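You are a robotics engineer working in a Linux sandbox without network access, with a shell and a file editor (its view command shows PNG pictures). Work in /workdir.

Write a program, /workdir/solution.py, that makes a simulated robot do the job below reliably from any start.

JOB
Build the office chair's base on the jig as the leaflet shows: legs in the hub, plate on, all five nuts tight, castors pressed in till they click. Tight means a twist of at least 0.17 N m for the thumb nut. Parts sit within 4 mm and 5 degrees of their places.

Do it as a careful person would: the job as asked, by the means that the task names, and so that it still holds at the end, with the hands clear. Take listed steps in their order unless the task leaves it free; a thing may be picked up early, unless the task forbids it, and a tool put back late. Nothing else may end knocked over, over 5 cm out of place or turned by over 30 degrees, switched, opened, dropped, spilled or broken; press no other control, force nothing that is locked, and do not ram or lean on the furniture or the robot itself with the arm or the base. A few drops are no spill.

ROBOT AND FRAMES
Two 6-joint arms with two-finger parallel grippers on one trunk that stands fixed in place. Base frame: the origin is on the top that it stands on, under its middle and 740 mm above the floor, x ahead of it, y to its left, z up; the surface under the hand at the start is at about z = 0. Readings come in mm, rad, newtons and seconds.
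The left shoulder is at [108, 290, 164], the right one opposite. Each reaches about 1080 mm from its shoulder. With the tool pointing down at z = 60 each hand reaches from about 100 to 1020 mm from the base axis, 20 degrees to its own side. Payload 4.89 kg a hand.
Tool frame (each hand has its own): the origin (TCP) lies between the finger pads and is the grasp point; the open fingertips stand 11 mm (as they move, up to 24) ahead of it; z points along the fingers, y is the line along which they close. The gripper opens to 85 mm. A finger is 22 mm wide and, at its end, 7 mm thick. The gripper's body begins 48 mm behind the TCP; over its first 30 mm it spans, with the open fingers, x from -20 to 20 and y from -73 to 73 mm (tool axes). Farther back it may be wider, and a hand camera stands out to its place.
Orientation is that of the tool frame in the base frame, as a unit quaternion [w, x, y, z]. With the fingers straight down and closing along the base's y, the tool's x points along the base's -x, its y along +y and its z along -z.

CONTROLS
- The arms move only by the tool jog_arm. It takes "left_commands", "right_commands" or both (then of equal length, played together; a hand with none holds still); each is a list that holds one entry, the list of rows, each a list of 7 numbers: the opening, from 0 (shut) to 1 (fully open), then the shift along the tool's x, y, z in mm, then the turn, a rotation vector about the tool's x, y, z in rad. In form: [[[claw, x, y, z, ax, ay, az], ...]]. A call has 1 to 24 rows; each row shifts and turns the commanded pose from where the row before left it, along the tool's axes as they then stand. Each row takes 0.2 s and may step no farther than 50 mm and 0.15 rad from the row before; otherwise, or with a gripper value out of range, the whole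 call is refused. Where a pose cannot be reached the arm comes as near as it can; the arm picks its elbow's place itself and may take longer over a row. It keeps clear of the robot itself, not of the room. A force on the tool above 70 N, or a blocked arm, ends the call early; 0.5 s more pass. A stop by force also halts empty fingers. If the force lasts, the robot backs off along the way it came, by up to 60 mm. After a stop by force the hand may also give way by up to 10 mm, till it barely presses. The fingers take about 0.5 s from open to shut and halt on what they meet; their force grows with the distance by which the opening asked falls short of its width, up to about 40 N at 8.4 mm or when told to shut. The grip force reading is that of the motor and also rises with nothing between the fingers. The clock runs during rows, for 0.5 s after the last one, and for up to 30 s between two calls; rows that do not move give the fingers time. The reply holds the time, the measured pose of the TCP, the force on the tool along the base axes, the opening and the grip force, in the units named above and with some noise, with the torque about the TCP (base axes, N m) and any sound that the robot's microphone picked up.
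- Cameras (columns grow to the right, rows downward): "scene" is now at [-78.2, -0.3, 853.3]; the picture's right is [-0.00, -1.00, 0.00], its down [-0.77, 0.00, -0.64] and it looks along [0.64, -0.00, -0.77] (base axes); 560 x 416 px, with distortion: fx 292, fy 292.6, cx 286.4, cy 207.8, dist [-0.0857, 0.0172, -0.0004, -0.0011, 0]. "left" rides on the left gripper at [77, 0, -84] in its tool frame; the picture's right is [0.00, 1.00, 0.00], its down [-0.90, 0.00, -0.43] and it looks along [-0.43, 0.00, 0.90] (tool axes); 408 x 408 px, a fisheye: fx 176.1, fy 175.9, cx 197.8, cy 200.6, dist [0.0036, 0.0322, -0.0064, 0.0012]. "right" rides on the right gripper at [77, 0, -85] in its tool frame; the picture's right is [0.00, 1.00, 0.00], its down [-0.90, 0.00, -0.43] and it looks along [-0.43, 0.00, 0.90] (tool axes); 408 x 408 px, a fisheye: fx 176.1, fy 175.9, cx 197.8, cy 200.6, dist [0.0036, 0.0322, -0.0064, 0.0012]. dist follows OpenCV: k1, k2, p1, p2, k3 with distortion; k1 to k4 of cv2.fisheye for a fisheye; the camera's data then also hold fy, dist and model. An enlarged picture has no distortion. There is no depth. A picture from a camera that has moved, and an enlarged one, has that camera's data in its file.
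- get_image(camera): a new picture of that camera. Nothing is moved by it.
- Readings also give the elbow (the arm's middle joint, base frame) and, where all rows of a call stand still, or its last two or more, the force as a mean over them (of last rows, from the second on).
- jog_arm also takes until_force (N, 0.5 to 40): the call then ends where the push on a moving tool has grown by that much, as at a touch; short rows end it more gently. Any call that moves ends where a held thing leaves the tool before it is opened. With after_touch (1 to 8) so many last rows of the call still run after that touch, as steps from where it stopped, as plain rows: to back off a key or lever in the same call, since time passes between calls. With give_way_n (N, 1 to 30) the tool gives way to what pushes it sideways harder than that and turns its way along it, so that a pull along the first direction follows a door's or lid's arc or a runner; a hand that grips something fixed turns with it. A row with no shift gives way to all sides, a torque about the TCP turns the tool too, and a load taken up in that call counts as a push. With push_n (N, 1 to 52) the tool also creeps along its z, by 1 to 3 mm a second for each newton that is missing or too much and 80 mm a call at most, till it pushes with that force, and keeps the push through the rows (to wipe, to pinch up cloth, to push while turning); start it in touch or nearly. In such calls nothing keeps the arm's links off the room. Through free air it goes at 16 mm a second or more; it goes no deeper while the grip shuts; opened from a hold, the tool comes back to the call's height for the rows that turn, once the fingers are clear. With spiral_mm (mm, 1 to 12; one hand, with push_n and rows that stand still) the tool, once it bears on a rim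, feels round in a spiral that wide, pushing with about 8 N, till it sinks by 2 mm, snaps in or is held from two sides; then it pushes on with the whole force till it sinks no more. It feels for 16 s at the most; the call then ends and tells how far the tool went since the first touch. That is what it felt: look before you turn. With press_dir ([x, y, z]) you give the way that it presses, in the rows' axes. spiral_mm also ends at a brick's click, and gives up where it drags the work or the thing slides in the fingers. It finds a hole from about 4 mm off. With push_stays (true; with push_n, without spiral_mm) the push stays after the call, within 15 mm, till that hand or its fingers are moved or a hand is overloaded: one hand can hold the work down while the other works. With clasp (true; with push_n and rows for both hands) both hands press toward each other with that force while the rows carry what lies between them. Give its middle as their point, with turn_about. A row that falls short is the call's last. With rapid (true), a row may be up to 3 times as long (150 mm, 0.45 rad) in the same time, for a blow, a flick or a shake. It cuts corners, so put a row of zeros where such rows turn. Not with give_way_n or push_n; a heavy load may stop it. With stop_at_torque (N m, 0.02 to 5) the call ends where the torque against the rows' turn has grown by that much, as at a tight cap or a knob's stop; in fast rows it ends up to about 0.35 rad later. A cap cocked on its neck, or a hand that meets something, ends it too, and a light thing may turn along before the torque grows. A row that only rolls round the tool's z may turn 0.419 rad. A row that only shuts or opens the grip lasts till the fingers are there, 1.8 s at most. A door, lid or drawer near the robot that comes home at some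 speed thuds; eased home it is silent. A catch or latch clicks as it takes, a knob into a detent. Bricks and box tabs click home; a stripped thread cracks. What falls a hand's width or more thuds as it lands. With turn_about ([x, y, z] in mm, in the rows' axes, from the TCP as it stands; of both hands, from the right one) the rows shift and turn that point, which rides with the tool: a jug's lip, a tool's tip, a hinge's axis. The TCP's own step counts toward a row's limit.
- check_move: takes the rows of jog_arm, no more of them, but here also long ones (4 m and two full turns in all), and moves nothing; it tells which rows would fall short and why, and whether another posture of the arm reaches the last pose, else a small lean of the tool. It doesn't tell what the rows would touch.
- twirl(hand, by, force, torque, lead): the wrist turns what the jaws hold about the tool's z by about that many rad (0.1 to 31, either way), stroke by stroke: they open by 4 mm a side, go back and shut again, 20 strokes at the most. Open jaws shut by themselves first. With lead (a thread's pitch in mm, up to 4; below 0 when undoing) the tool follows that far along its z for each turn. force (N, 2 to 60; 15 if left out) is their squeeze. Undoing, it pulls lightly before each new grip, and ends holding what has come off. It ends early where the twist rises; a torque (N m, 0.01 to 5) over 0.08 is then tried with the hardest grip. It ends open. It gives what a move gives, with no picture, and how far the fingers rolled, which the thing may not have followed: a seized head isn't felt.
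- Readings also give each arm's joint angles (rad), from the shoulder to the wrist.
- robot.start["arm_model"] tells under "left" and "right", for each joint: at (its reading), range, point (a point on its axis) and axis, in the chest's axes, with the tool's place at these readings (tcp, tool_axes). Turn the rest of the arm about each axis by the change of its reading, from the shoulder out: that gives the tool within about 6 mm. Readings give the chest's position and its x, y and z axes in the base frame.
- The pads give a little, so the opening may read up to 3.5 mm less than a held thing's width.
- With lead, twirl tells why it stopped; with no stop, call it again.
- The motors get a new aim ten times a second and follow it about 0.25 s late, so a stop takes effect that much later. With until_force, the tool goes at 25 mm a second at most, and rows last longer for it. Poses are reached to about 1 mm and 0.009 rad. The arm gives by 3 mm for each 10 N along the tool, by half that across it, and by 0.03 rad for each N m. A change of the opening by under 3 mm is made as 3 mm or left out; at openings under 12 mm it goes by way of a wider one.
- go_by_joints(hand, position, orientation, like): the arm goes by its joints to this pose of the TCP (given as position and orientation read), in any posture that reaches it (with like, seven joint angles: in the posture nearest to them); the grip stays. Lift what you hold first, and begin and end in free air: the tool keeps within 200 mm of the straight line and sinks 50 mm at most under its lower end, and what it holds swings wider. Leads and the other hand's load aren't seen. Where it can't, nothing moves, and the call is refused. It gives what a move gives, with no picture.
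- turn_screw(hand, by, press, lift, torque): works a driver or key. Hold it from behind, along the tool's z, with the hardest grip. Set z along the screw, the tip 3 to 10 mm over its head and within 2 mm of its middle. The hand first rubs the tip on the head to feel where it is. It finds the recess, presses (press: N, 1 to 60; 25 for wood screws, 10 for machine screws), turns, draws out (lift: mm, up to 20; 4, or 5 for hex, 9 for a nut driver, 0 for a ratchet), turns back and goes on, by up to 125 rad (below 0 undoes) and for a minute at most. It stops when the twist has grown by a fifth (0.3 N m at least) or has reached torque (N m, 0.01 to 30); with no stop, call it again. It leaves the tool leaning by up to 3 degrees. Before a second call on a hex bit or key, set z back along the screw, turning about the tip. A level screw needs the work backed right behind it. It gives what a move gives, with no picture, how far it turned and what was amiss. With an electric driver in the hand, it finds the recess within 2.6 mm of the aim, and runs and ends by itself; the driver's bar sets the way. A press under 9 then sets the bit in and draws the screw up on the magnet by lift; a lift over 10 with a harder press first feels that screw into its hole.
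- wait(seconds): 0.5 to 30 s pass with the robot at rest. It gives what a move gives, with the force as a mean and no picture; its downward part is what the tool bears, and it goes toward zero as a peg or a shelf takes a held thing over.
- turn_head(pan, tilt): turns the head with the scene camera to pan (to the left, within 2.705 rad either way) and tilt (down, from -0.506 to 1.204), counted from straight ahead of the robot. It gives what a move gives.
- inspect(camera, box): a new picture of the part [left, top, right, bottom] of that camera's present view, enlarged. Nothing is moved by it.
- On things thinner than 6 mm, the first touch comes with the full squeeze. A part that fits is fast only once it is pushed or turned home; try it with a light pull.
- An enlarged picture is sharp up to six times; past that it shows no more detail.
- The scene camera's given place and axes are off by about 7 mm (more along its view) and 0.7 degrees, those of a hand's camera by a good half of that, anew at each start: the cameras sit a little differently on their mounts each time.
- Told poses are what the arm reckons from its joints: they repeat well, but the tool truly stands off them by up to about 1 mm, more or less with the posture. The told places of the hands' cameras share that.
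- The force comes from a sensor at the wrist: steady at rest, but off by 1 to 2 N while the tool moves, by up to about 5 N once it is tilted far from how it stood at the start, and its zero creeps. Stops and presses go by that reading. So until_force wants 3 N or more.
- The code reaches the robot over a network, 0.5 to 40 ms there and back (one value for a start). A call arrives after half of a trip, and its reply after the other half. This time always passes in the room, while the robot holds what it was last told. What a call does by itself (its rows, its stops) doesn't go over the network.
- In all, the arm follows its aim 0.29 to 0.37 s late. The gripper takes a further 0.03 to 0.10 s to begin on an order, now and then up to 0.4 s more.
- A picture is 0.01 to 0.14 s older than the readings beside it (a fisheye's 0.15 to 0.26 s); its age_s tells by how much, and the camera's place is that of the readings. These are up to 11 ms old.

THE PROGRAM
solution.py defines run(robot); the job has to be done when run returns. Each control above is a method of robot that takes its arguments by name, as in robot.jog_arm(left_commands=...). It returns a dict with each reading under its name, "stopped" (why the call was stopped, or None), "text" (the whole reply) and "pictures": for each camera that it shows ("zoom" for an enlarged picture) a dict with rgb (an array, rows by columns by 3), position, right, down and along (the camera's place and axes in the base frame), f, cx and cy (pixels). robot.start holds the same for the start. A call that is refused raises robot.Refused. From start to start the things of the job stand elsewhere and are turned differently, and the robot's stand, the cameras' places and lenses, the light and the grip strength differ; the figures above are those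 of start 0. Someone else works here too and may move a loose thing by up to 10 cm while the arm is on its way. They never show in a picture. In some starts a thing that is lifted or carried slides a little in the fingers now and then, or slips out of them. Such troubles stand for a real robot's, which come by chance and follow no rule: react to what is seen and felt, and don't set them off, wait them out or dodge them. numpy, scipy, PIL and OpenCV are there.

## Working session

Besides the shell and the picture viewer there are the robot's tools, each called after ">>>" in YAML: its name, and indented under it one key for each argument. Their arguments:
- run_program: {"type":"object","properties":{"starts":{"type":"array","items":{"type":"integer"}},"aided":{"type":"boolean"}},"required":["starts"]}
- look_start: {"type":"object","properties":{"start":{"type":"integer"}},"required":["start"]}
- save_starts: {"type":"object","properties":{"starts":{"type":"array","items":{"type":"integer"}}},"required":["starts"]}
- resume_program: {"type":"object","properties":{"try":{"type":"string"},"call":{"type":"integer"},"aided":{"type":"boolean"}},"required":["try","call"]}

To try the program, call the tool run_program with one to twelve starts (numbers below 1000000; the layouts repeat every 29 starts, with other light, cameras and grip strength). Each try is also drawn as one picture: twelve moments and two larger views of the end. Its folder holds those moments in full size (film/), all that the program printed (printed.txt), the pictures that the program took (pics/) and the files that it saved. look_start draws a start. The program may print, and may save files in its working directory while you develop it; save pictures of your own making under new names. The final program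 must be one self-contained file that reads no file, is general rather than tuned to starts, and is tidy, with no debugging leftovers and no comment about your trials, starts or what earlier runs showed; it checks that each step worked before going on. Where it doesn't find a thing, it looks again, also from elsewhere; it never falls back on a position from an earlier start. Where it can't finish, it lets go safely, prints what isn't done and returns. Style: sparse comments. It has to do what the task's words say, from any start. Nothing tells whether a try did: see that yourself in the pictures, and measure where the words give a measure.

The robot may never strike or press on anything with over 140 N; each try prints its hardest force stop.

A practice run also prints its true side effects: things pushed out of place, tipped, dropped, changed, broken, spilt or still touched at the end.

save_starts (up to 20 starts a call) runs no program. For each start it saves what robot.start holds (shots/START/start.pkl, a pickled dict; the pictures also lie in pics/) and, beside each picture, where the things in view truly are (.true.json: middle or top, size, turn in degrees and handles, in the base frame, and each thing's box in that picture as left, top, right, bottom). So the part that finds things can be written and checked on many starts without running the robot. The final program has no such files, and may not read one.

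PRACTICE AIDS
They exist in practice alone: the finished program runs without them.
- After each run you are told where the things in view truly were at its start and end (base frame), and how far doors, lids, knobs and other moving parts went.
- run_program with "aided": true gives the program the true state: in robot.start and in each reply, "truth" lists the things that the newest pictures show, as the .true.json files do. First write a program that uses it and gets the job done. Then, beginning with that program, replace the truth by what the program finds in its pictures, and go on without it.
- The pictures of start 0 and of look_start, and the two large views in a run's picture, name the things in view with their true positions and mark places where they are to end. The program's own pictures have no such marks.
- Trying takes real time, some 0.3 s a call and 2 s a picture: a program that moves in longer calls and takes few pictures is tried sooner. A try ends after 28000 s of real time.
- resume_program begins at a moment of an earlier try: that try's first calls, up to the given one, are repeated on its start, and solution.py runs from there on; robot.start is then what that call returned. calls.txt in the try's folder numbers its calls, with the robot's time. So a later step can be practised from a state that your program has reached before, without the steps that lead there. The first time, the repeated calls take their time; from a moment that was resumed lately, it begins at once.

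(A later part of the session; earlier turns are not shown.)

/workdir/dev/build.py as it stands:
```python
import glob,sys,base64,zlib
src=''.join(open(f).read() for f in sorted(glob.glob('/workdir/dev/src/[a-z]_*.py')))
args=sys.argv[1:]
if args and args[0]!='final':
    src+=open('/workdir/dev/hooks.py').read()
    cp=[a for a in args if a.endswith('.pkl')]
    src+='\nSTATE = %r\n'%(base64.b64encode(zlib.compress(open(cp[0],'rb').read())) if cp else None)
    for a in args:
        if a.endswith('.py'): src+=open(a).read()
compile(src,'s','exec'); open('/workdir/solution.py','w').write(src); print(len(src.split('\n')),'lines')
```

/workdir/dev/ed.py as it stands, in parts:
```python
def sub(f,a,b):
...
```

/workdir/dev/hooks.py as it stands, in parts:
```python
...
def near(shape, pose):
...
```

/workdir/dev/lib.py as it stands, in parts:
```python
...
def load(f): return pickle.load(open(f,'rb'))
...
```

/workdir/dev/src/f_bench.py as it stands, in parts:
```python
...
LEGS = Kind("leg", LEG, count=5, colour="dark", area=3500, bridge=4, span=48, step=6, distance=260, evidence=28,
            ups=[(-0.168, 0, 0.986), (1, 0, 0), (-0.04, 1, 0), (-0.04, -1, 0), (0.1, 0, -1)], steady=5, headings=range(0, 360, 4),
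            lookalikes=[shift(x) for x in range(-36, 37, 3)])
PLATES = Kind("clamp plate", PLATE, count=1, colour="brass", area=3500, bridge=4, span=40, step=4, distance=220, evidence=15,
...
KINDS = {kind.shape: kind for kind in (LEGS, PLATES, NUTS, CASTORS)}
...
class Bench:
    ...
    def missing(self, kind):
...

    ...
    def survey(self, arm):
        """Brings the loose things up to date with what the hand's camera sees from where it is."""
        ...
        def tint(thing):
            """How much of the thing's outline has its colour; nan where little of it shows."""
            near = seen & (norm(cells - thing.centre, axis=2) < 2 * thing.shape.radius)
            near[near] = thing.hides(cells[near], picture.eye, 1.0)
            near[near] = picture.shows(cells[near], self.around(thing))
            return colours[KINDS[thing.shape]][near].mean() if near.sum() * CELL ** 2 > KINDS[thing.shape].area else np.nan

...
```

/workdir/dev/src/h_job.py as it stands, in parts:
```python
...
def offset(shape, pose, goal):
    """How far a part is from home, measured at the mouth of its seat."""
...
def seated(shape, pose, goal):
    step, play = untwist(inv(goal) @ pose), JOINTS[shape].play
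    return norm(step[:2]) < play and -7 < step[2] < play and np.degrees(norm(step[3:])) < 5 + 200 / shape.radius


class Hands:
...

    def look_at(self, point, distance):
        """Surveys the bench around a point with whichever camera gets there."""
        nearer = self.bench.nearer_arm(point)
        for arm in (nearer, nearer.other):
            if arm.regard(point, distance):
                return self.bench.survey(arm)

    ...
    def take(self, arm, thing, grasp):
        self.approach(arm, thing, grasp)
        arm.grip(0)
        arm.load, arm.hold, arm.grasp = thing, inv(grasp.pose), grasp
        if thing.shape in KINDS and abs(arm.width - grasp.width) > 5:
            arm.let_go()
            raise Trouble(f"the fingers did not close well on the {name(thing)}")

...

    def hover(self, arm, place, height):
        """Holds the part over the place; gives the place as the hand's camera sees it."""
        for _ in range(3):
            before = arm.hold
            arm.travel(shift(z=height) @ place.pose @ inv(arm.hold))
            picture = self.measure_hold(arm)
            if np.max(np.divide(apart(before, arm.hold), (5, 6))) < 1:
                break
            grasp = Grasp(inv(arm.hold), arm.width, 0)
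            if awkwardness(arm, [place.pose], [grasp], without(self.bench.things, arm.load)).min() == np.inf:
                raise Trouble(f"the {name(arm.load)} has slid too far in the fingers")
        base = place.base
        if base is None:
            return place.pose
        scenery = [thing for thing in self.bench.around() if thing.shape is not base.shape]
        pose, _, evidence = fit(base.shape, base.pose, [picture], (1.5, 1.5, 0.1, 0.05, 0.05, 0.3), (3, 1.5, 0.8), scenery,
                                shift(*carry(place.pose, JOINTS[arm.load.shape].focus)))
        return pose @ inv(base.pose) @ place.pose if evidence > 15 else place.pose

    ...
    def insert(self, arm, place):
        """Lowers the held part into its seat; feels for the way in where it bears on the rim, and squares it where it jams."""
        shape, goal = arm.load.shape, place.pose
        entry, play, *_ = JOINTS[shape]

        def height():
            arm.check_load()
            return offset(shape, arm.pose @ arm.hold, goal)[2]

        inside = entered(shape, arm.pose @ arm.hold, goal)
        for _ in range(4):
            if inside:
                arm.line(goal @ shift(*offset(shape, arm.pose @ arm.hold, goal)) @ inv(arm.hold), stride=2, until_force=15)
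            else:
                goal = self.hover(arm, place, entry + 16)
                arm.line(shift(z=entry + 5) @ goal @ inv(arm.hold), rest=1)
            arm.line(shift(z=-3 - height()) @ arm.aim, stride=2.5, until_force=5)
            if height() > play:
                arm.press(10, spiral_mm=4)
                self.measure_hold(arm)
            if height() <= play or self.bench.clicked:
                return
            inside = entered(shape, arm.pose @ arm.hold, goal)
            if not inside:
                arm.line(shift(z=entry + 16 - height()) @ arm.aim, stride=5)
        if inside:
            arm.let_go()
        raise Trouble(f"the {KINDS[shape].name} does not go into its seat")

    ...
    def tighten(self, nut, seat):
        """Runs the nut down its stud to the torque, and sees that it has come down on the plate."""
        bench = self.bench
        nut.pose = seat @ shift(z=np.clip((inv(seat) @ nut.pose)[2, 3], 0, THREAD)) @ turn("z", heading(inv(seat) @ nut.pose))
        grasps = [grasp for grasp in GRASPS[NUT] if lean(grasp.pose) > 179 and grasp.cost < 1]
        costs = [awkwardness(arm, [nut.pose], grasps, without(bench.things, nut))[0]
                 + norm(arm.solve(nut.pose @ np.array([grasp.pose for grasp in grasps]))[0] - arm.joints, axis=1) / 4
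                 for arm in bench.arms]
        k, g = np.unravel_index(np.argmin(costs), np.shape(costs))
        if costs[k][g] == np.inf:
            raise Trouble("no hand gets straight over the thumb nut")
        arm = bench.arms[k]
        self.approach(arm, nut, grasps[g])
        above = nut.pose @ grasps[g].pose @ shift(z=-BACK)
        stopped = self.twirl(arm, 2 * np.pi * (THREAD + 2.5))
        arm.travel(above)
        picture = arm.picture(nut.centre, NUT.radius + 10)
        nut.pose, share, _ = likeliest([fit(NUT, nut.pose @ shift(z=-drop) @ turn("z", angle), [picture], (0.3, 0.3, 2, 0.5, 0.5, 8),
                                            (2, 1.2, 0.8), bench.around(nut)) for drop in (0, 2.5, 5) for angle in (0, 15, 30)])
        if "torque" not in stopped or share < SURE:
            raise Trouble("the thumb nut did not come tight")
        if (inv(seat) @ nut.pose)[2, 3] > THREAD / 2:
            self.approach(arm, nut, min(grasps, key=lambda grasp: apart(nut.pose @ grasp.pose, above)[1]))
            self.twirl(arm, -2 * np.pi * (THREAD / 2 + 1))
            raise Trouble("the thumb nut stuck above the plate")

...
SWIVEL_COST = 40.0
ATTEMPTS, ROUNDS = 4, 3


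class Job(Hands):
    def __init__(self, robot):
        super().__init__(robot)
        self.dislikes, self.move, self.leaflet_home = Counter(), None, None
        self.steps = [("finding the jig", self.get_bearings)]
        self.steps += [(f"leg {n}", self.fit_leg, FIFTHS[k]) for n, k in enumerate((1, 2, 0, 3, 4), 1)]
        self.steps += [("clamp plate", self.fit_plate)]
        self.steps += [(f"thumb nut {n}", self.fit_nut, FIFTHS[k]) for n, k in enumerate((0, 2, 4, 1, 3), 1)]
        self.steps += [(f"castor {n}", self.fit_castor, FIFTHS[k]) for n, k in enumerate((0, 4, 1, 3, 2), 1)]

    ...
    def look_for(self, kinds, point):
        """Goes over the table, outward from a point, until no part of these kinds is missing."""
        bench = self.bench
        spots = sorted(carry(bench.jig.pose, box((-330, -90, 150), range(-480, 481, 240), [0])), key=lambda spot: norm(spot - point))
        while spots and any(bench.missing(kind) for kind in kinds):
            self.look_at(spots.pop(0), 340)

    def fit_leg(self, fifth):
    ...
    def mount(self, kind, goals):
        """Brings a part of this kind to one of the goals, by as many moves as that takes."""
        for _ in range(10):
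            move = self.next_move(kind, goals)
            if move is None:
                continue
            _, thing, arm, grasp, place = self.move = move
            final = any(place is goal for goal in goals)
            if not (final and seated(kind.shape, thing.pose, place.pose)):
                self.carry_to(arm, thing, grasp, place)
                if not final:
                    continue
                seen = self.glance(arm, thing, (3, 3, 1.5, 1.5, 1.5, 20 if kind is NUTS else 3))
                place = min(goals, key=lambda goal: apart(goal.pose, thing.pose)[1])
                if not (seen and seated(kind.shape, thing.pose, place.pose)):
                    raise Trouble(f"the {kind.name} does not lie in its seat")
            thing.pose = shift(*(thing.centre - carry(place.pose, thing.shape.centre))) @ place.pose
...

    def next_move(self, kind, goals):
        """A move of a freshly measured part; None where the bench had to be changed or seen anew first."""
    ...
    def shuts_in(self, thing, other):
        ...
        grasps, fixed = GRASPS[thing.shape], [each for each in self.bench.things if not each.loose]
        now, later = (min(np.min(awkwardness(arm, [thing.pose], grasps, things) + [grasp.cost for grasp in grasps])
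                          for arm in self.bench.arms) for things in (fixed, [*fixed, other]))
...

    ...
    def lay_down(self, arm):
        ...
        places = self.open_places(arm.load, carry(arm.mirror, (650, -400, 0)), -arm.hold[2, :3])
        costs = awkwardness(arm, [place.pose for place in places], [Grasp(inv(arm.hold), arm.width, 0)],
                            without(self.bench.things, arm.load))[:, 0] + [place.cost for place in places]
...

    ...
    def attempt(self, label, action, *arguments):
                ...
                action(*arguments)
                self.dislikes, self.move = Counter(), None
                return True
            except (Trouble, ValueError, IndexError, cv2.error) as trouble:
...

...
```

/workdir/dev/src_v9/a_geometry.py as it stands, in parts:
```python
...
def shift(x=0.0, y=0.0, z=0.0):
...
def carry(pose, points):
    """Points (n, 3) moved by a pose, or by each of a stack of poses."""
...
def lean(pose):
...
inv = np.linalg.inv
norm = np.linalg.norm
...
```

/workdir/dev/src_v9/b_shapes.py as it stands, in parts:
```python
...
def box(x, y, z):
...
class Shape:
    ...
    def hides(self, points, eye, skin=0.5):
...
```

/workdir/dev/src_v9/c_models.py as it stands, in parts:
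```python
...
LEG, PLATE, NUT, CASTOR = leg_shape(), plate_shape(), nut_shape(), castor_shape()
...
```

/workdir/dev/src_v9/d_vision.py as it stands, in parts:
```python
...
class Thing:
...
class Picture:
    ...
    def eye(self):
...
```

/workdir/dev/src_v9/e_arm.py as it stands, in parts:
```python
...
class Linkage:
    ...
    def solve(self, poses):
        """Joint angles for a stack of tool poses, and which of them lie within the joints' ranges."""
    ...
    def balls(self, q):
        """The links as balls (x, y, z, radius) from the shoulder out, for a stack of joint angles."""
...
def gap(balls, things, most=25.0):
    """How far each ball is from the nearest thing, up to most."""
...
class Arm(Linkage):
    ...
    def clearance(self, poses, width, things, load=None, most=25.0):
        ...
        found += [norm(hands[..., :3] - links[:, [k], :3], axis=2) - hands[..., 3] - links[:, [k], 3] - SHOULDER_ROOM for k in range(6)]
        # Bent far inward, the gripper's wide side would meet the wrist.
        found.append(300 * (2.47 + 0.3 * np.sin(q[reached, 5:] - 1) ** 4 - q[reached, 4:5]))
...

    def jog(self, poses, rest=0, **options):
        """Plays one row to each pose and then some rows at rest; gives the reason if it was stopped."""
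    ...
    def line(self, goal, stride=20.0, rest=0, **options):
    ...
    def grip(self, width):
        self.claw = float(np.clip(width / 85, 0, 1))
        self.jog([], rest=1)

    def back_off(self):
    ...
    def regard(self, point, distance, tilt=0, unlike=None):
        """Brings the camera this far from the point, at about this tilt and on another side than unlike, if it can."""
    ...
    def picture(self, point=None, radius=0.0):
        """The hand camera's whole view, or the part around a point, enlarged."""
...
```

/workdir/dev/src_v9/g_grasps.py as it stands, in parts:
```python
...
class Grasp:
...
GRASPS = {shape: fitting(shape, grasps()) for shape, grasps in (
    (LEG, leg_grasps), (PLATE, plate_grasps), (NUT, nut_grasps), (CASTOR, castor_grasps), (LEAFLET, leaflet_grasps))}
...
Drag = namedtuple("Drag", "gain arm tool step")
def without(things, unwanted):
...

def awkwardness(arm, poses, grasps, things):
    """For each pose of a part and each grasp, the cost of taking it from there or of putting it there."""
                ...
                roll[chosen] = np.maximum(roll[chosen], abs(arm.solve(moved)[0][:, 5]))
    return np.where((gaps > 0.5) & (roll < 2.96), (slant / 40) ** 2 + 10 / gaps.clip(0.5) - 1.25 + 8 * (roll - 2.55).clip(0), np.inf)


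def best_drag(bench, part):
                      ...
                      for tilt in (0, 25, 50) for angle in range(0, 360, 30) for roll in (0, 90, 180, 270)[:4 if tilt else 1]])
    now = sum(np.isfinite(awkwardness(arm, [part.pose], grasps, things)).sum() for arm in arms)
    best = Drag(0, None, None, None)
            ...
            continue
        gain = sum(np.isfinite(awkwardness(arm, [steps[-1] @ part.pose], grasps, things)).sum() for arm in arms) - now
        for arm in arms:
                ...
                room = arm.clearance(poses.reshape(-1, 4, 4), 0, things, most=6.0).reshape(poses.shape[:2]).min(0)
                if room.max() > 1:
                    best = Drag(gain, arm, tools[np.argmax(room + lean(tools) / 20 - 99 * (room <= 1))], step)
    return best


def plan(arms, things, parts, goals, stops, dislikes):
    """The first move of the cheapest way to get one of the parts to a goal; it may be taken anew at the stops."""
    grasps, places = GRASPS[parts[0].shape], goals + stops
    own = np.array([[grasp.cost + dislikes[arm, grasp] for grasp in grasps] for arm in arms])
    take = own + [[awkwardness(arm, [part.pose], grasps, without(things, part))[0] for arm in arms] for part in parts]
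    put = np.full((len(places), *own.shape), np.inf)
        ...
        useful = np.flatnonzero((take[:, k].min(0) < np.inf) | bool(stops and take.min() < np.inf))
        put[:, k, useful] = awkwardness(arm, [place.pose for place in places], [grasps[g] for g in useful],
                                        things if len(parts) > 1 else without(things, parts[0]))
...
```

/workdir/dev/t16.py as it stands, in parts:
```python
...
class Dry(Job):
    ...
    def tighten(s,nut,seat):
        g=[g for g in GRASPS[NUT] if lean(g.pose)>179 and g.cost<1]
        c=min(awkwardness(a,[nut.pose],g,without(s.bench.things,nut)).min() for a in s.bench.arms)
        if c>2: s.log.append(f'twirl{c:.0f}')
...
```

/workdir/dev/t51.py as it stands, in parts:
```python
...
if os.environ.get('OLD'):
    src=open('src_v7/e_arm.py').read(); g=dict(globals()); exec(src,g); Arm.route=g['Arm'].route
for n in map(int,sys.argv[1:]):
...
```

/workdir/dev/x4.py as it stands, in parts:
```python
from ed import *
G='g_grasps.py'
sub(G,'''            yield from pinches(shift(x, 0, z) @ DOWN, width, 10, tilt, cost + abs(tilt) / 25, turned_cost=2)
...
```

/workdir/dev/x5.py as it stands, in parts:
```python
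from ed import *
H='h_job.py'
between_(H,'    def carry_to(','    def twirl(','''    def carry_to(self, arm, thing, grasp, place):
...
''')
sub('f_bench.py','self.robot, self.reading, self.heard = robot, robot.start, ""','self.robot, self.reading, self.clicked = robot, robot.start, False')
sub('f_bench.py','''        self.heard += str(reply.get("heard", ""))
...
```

```bash
cd /workdir/dev; cat > /tmp/p.py <<'E'
from ed import *
# the part against the arm's own links
sub('g_grasps.py','def awkwardness(arm, poses, grasps, things):','def awkwardness(arm, shape, poses, grasps, things):')
sub('g_grasps.py','''    return np.where((gaps > 0.5) & (roll < 2.96),''','''    chosen = np.nonzero(gaps > 0.5)
    links = arm.balls(arm.solve(tools[chosen])[0])
    links[..., :3] = carry(inv(poses)[chosen[0]], links[..., :3])
    to_part = gap(links.reshape(-1, 4), [Thing(shape, np.eye(4))], 28.0).reshape(links.shape[:2])
    gaps[chosen] = np.minimum(gaps[chosen], to_part.min(1) / 2 - 6)
    return np.where((gaps > 0.5) & (roll < 2.96),''')
sub('g_grasps.py','awkwardness(arm, [part.pose], grasps, things)','awkwardness(arm, part.shape, [part.pose], grasps, things)')
sub('g_grasps.py','awkwardness(arm, [steps[-1] @ part.pose], grasps, things)','awkwardness(arm, part.shape, [steps[-1] @ part.pose], grasps, things)')
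sub('g_grasps.py','''    grasps, places = GRASPS[parts[0].shape], goals + stops
''','''    shape, places = parts[0].shape, goals + stops
    grasps = GRASPS[shape]
''')
sub('g_grasps.py','awkwardness(arm, [part.pose], grasps, without(things, part))','awkwardness(arm, shape, [part.pose], grasps, without(things, part))')
sub('g_grasps.py','awkwardness(arm, [place.pose for place in places], [grasps[g]','awkwardness(arm, shape, [place.pose for place in places], [grasps[g]')
sub('g_grasps.py','''                if room.max() > 1:
                    best = Drag(gain, arm, tools[np.argmax(room + lean(tools) / 20 - 99 * (room <= 1))], step)''','''                if room.max() > 2.5:
                    best = Drag(gain, arm, tools[np.argmax(room + lean(tools) / 20 - 99 * (room <= 2.5))], step)''')
sub('h_job.py','awkwardness(arm, [place.pose], [grasp], without','awkwardness(arm, arm.load.shape, [place.pose], [grasp], without')
sub('h_job.py','awkwardness(arm, [nut.pose], grasps,','awkwardness(arm, NUT, [nut.pose], grasps,')
sub('h_job.py','awkwardness(arm, [thing.pose], grasps, things)','awkwardness(arm, thing.shape, [thing.pose], grasps, things)')
sub('h_job.py','awkwardness(arm, [place.pose for place in places], [Grasp','awkwardness(arm, arm.load.shape, [place.pose for place in places], [Grasp')
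sub('e_arm.py','''        # Bent far inward,''','''        if load is not None:
            found += [(norm(hands[:, -len(load):, :3] - links[:, [k], :3], axis=2) - links[:, [k], 3]) / 2 for k in range(18, 22)]
        # Bent far inward,''')
sub('e_arm.py','''        self.claw = float(np.clip(width / 85, 0, 1))
        self.jog([], rest=1)
''','''        self.claw = float(np.clip(width / 85, 0, 1))
        return self.jog([], rest=1)
''')
sub('h_job.py','''        arm.grip(0)
        arm.load, arm.hold, arm.grasp = thing, inv(grasp.pose), grasp
        if thing.shape in KINDS and abs(arm.width - grasp.width) > 5:
''','''        stopped = arm.grip(0)
        arm.load, arm.hold, arm.grasp = thing, inv(grasp.pose), grasp
        if stopped or thing.shape in KINDS and abs(arm.width - grasp.width) > 5:
''')
# squaring only where the arm has room
sub('h_job.py','''            if inside:
                arm.line(goal @ shift(*offset(shape, arm.pose @ arm.hold, goal)) @ inv(arm.hold), stride=2, until_force=15)
''','''            if inside:
                square = goal @ shift(*offset(shape, arm.pose @ arm.hold, goal))
                if not self.has_room(arm, [square, goal]):
                    break
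                arm.line(square @ inv(arm.hold), stride=2, until_force=15)
''')
sub('h_job.py','''            grasp = Grasp(inv(arm.hold), arm.width, 0)
            if awkwardness(arm, arm.load.shape, [place.pose], [grasp], without(self.bench.things, arm.load)).min() == np.inf:
''','''            if not self.has_room(arm, [place.pose]):
''')
sub('h_job.py','''    def hover(self, arm, place, height):
''','''    def efforts(self, arm, poses):
        """The cost of bringing the load to each of these poses, as it now sits in the fingers."""
        grasp = Grasp(inv(arm.hold), arm.width, 0)
        return awkwardness(arm, arm.load.shape, poses, [grasp], without(self.bench.things, arm.load))[:, 0]

    def hover(self, arm, place, height):
''')
sub('h_job.py','if not self.has_room(arm, [square, goal]):','if self.efforts(arm, [square, goal]).max() == np.inf:')
sub('h_job.py','if not self.has_room(arm, [place.pose]):','if self.efforts(arm, [place.pose])[0] == np.inf:')
sub('h_job.py','''        costs = awkwardness(arm, arm.load.shape, [place.pose for place in places], [Grasp(inv(arm.hold), arm.width, 0)],
                            without(self.bench.things, arm.load))[:, 0] + [place.cost for place in places]
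        with contextlib.suppress(Trouble):
            if costs.min() < np.inf and not''','''        with contextlib.suppress(Trouble, ValueError):
            costs = self.efforts(arm, [place.pose for place in places]) + [place.cost for place in places]
            if costs.min() < np.inf and not''')
# a castor's heading
sub('h_job.py','''    return norm(step[:2]) < play and -7 < step[2] < play and np.degrees(norm(step[3:])) < 5 + 200 / shape.radius
''','''    straight = np.degrees(norm(step[3:])) < 5 + 200 / shape.radius and (shape is not CASTOR or np.degrees(abs(step[5])) < 3.5)
    return norm(step[:2]) < play and -7 < step[2] < play and straight
''')
# colour of things above the table; legs leaning on an edge
sub('f_bench.py','''            near = seen & (norm(cells - thing.centre, axis=2) < 2 * thing.shape.radius)
            near[near] = thing.hides(cells[near], picture.eye, 1.0)
''','''            near = seen.copy()
            near[near] = thing.hides(cells[near], picture.eye, 1.0)
''')
sub('f_bench.py','''            ups=[(-0.168, 0, 0.986), (1, 0, 0), (-0.04, 1, 0), (-0.04, -1, 0), (0.1, 0, -1)], steady=5, headings=range(0, 360, 4),
            lookalikes=[shift(x) for x in range(-36, 37, 3)])''','''            ups=[(-0.168, 0, 0.986), (1, 0, 0), (-0.04, 1, 0), (-0.04, -1, 0), (0.1, 0, -1), *box([0], (-1, 1), (-1, 1))], steady=5,
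            headings=range(0, 360, 4), lookalikes=[shift(x) for x in range(-36, 37, 3)])''')
# looking again from elsewhere, and not for ever
sub('h_job.py','''    def look_at(self, point, distance):''','''    def look_at(self, point, distance, tilt=0):''')
sub('h_job.py','''            if arm.regard(point, distance):
                return self.bench.survey(arm)''','''            if arm.regard(point, distance, tilt):
                return self.bench.survey(arm)''')
sub('h_job.py','''        """Goes over the table, outward from a point, until no part of these kinds is missing."""
        bench = self.bench
        spots = sorted(carry(bench.jig.pose, box((-330, -90, 150), range(-480, 481, 240), [0])), key=lambda spot: norm(spot - point))
        while spots and any(bench.missing(kind) for kind in kinds):
            self.look_at(spots.pop(0), 340)
''','''        """Goes over the table, outward from a point, until no part of these kinds is missing; after a miss, with other views."""
        bench, (x, y, tilt) = self.bench, SWEEPS[self.misses % len(SWEEPS)]
        spots = sorted(carry(bench.jig.pose, box((-330, -90, 150), range(-480, 481, 240), [0]) + (x, y, 0)), key=lambda spot: norm(spot - point))
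        while spots and any(bench.missing(kind) for kind in kinds):
            self.look_at(spots.pop(0), 340, tilt)
        self.misses += any(bench.missing(kind) for kind in kinds)
''')
sub('h_job.py','''ATTEMPTS, ROUNDS = 4, 3
''','''ATTEMPTS, ROUNDS, PATIENCE = 4, 3, 1800
SWEEPS = [(0, 0, 0), (80, 60, 30), (-40, -80, 15), (0, 0, 45)]
''')
sub('h_job.py','''        self.dislikes, self.move, self.leaflet_home = Counter(), None, None
''','''        self.dislikes, self.move, self.leaflet_home = Counter(), None, None
        self.misses, self.deadline = 0, np.inf
''')
sub('h_job.py','''        for _ in range(10):
            move = self.next_move(kind, goals)
''','''        for _ in range(10):
            if self.bench.reading["time"] > self.deadline:
                break
            move = self.next_move(kind, goals)
''')
sub('h_job.py','''                self.dislikes, self.move = Counter(), None
                return True''','''                self.dislikes, self.move, self.deadline = Counter(), None, self.bench.reading["time"] + PATIENCE
                return True''')
sub('t16.py'if False else 'h_job.py','PATIENCE = 4, 3, 1800','PATIENCE = 4, 3, 1800')
E
PYTHONPATH=. python3 /tmp/p.py; sed -i 's/awkwardness(a,\[nut.pose\]/awkwardness(a,NUT,[nut.pose]/' t16.py; sed -i 's/lambda j, p, d: f.{p} {d}.)/lambda j, p, d, t=0: f"{p} {d} {t}")/' hooks.py; grep -n "look_at" hooks.py; (python3 t16.py 0 1 2 3 4 5 6 7 8 > o1.txt 2>&1 &  python3 t16.py 9 10 11 12 13 14 15 16 17 > o2.txt 2>&1; wait); cat o1.txt o2.txt
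```

```text
88:logged(Hands, 'look_at', lambda j, p, d, t=0: f"{p} {d} {t}")
{'leg': 90, 'clamp plate': 180, 'thumb nut': 240, 'castor': 366, 'leaflet': 54}
0 [665.  95.] Lle1 | Rle0 | Rle10>OTHER Lle0 | Rle2 | Rle0 | Lcl1 | Lth0 | Lth0 | Lth0 | Lth0 | Lth2 | LEAF0,-80[l2] Lca4 Lca2 | Lca4 Rca0 | Lca16>table Lca6>own Lca0~ Lca0 | Lca6>own Lca0~ Lca0 | Lca13>table Lca6>own Lca0~ Lca0 | LEAF0,0[l2] 56s
1 [615. -55.] Rle1 | Rle1 | Rle13>OTHER Lle0 | LEAF0,120[r5] Rle2 | Rle0 | Lcl0 | Lth0 | Lth0 | Lth0 | Lth0 | Lca4>table Lth0 | Lca5 Lca16 | Lca6>own Rca0~ Rca0 | Lca6>own Lca0~ Lca0 | Lca12>own Rca1~ Rca1 | Lca7>own Rca0~ Rca0 | LEAF0,0[r5] 43s
2 [615.  45.] Rle0 | Rle0 | Rle0 | Rle2 | Rle0 | Lcl0 | Lth0 | Lth0 | Lth0 | Lth0 | Lth1 | Lca6 Lca1 | Lca6>own Rca0~ Rca0 | Lca6 Lca0 | Lca10>own Lca0~ Lca0 | Lca9 Lca1 | 32s
3 [665.  45.] Rle0 | Rle0 | Rle0 | Rle2 | Rle0 | Lcl0 | Lth0 | Lth1 | Lth1 | Lth1 | Lth6 | Rca12 Rca18 | Lca6>own Rca0~ Rca0 | Lca8>own Lca0~ Lca0 | Lca12>own Lca0~ Lca0 | Lca9 Lca1 | 40s
4 [715.  -5.] Rle0 | Rle0 | Rle1 | Rle2 | Rle0 | Lcl0 | Lth0 | Lth0 | Lth0 | Lth1 | Lth2 | Lca13 Lca28 | Lca8>own Rca0~ Rca0 | Lca16>table Lca6>own Lca0~ Lca0 | Lca13>table Lca6>own Lca0~ Lca0 | Lca13>table Lca4 Rca0 | 54s
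5 [665. -55.] Rle0 | Rle0 | Rle0 | Rle2 | Rle1 | Lcl0 | Lth0 | Lth0 | Lth0 | Lth0 | Lth0 | Lca9 Lca18 | Lca8>own Rca0~ Rca0 | Lca12>own Lca0~ Lca0 | Lca6>own Rca1~ Rca1 | Lca5 Rca0 | 38s
6 [765.  -5.] Lca3>table Rle11>OTHER Rle1 | Rle0 | Rle11>OTHER Rle1 | Rle2 | Rle0 | Lcl0 | Lth0 | Lth0 | Lth1 | Lth0 | Lth0 | LEAF0,-80[l1] Lca10 Lca19 | Lca9>own Rca1~ Rca0 | Lca6 Lca0 | Lca6>own Lca0~ Lca0 | Lca5 Rca0 | LEAF0,0[l1] 86s
7 [765.  -5.] Rle7 | Rle0 | Rle11>OTHER Lle1 | Rle2 | Rle0 | Lcl0 | Lth0 | Lth0 | Lth1 | Lth0 | Lth1 | LEAF0,-120[l1] Lca10 Lca19 | Lca8>own Rca0~ Rca0 | Lca4 Lca0 | Lca16>table Lca6>own Lca0~ Lca0 | Lca14>table Lca4 Rca0 | LEAF0,0[l1] 70s
8 [665. -55.] Rle0 | Lth3>table Rle0 | Rle0 | Rle2 | Rle3 | Lcl0 | Lth0 | Lth0 | Lth0 | Lth0 | Lth4 | Lca9 Lca18 | Lca8>own Rca0~ Rca0 | Lca6>own Lca0~ Lca0 | Lca10 Rca1 | Lca11>table Lca4 Rca0 | 26s
{'leg': 90, 'clamp plate': 180, 'thumb nut': 240, 'castor': 366, 'leaflet': 54}
9 [715.  45.] Lca4>table Rle1 | Rle0 | Rle10>OTHER Lle0 | Rle2 | Rle0 | Lcl0 | Lth0 | Lth0 | Lth0 | Lth0 | Lth0 | Lca10 Lca23 | Lca8>own Rca0~ Rca0 | Lca7 Lca0 | Lca6>own Lca0~ Lca0 | Lca11>own Rca0~ Rca0 | 39s
10 [665.  45.] Lca9>table Rle0 | Rle0 | Rle0 | Rle2 | Rle0 | LEAF0,-40[l1] Lcl1 | Lth0 | Lth0 | Lth0 | Lth0 | Lth0 | Lca3 Rca6 | Lca1 Rca0 | Lca6>own Lca0~ Lca0 | Lca6>own Lca0~ Lca0 | Lca9 Lca1 | LEAF0,0[l1] 31s
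11 [665.  45.] Rle0 | Rle0 | Rle2 | Rle2 | Rle0 | Lcl0 | Lth0 | Lth0 | Lth0 | Lth0 | Lth0 | LEAF0,40[l1] Rca3 Rca3 | Lca6>own Rca0~ Rca0 | Lca14>own Lca0~ Lca0 | Lca8>own Lca0~ Lca0 | Lca11>table Lca4 Lca1 | LEAF0,0[l1] 44s
12 [ 715. -105.] Lca4>table Rle0 | Rle0 | Rle0 | Rle1 | Rle0 | Lcl0 | Lth0 | Lth0 | Lth1 | Lth0 | Lth0 | Lca10 Rca3 | Lca14>OTHER Rca0 Rca0 | Lca6>own Lca0~ Lca0 | Lca13>own Rca0~ Rca0 | Lca11>table Lca4 Rca0 | 39s
13 [ 615. -105.] Rle2 | Rle3 | LEAF0,-200[r5] Rle2 | Rle6 | Lth0>table Lth0>table LEAF0,80[r12] Rle0 | Lcl0 | Lth0 | Lth0 | Lth0 | Lth0 | Lth0 | Lca11 Lca22 | Rca7>own Rca0~ Rca0 | Lca8>own Lca0~ Lca0 | Lca8>own Rca0~ Rca0 | Lca12>table Lca4 Rca0 | LEAF0,0[r3] 52s
14 [665.  45.] Rle0 | Rle0 | Rle2 | Rle2 | Rle0 | Lcl0 | Lth0 | Lth0 | Lth0 | Lth0 | Lth1 | LEAF0,-40[l2] Lca4 Lca12 | Lca6>own Rca0~ Rca0 | Lca6 Lca0 | Lca7>own Lca1~ Lca0 | Lca9 Lca1 | LEAF0,0[l2] 34s
15 [615.  -5.] Lca4>table Rle0 | Rle0 | Rle0 | Rle2 | Rle0 | Lcl0 | Lth0 | Lth0 | Lth1 | Lth1 | Lth2 | Lca4 Lca4 | Lca6>own Rca0~ Rca0 | Lca6 Lca0 | Lca10>own Lca0~ Lca0 | Lca10>own Rca0~ Rca0 | 35s
16 [665.  -5.] Rle0 | Lca3>table Rle0 | Rle1 | Rle2 | Rle0 | Lcl0 | Lth0 | Lth0 | Lth0 | Lth0 | Lth0 | Lca14 Rca29 | Lca6>own Rca0~ Rca0 | Lca6>own Lca0~ Lca0 | Lca9>own Rca1~ Lca0 | Lca18>table Lca4 Rca0 | 48s
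17 [715.  45.] Lle2 | Rle0 | Rle11>OTHER Lle1 | Rle2 | Rle0 | Lcl0 | Lth0 | Lth0 | Lth0 | Lth1 | Lth1 | Lca10 Lca21 | Lca8 Rca0 | Lca11>own Lca1~ Lca0 | Lca8>own Lca0~ Lca0 | Lca12>table Lca4 Rca0 | 33s
```

```bash
cd /workdir/dev; python3 build.py final; wc ../solution.py; ls src; ls ../runs | tail -5; awk 'length>120' ../solution.py | wc -l
```

```text
1895 lines
 1894 12122 99195 ../solution.py
a_geometry.py
b_shapes.py
c_models.py
d_vision.py
e_arm.py
f_bench.py
g_grasps.py
h_job.py
048_start40
048_start41
048_start42
048_start45
048_start46
95
```

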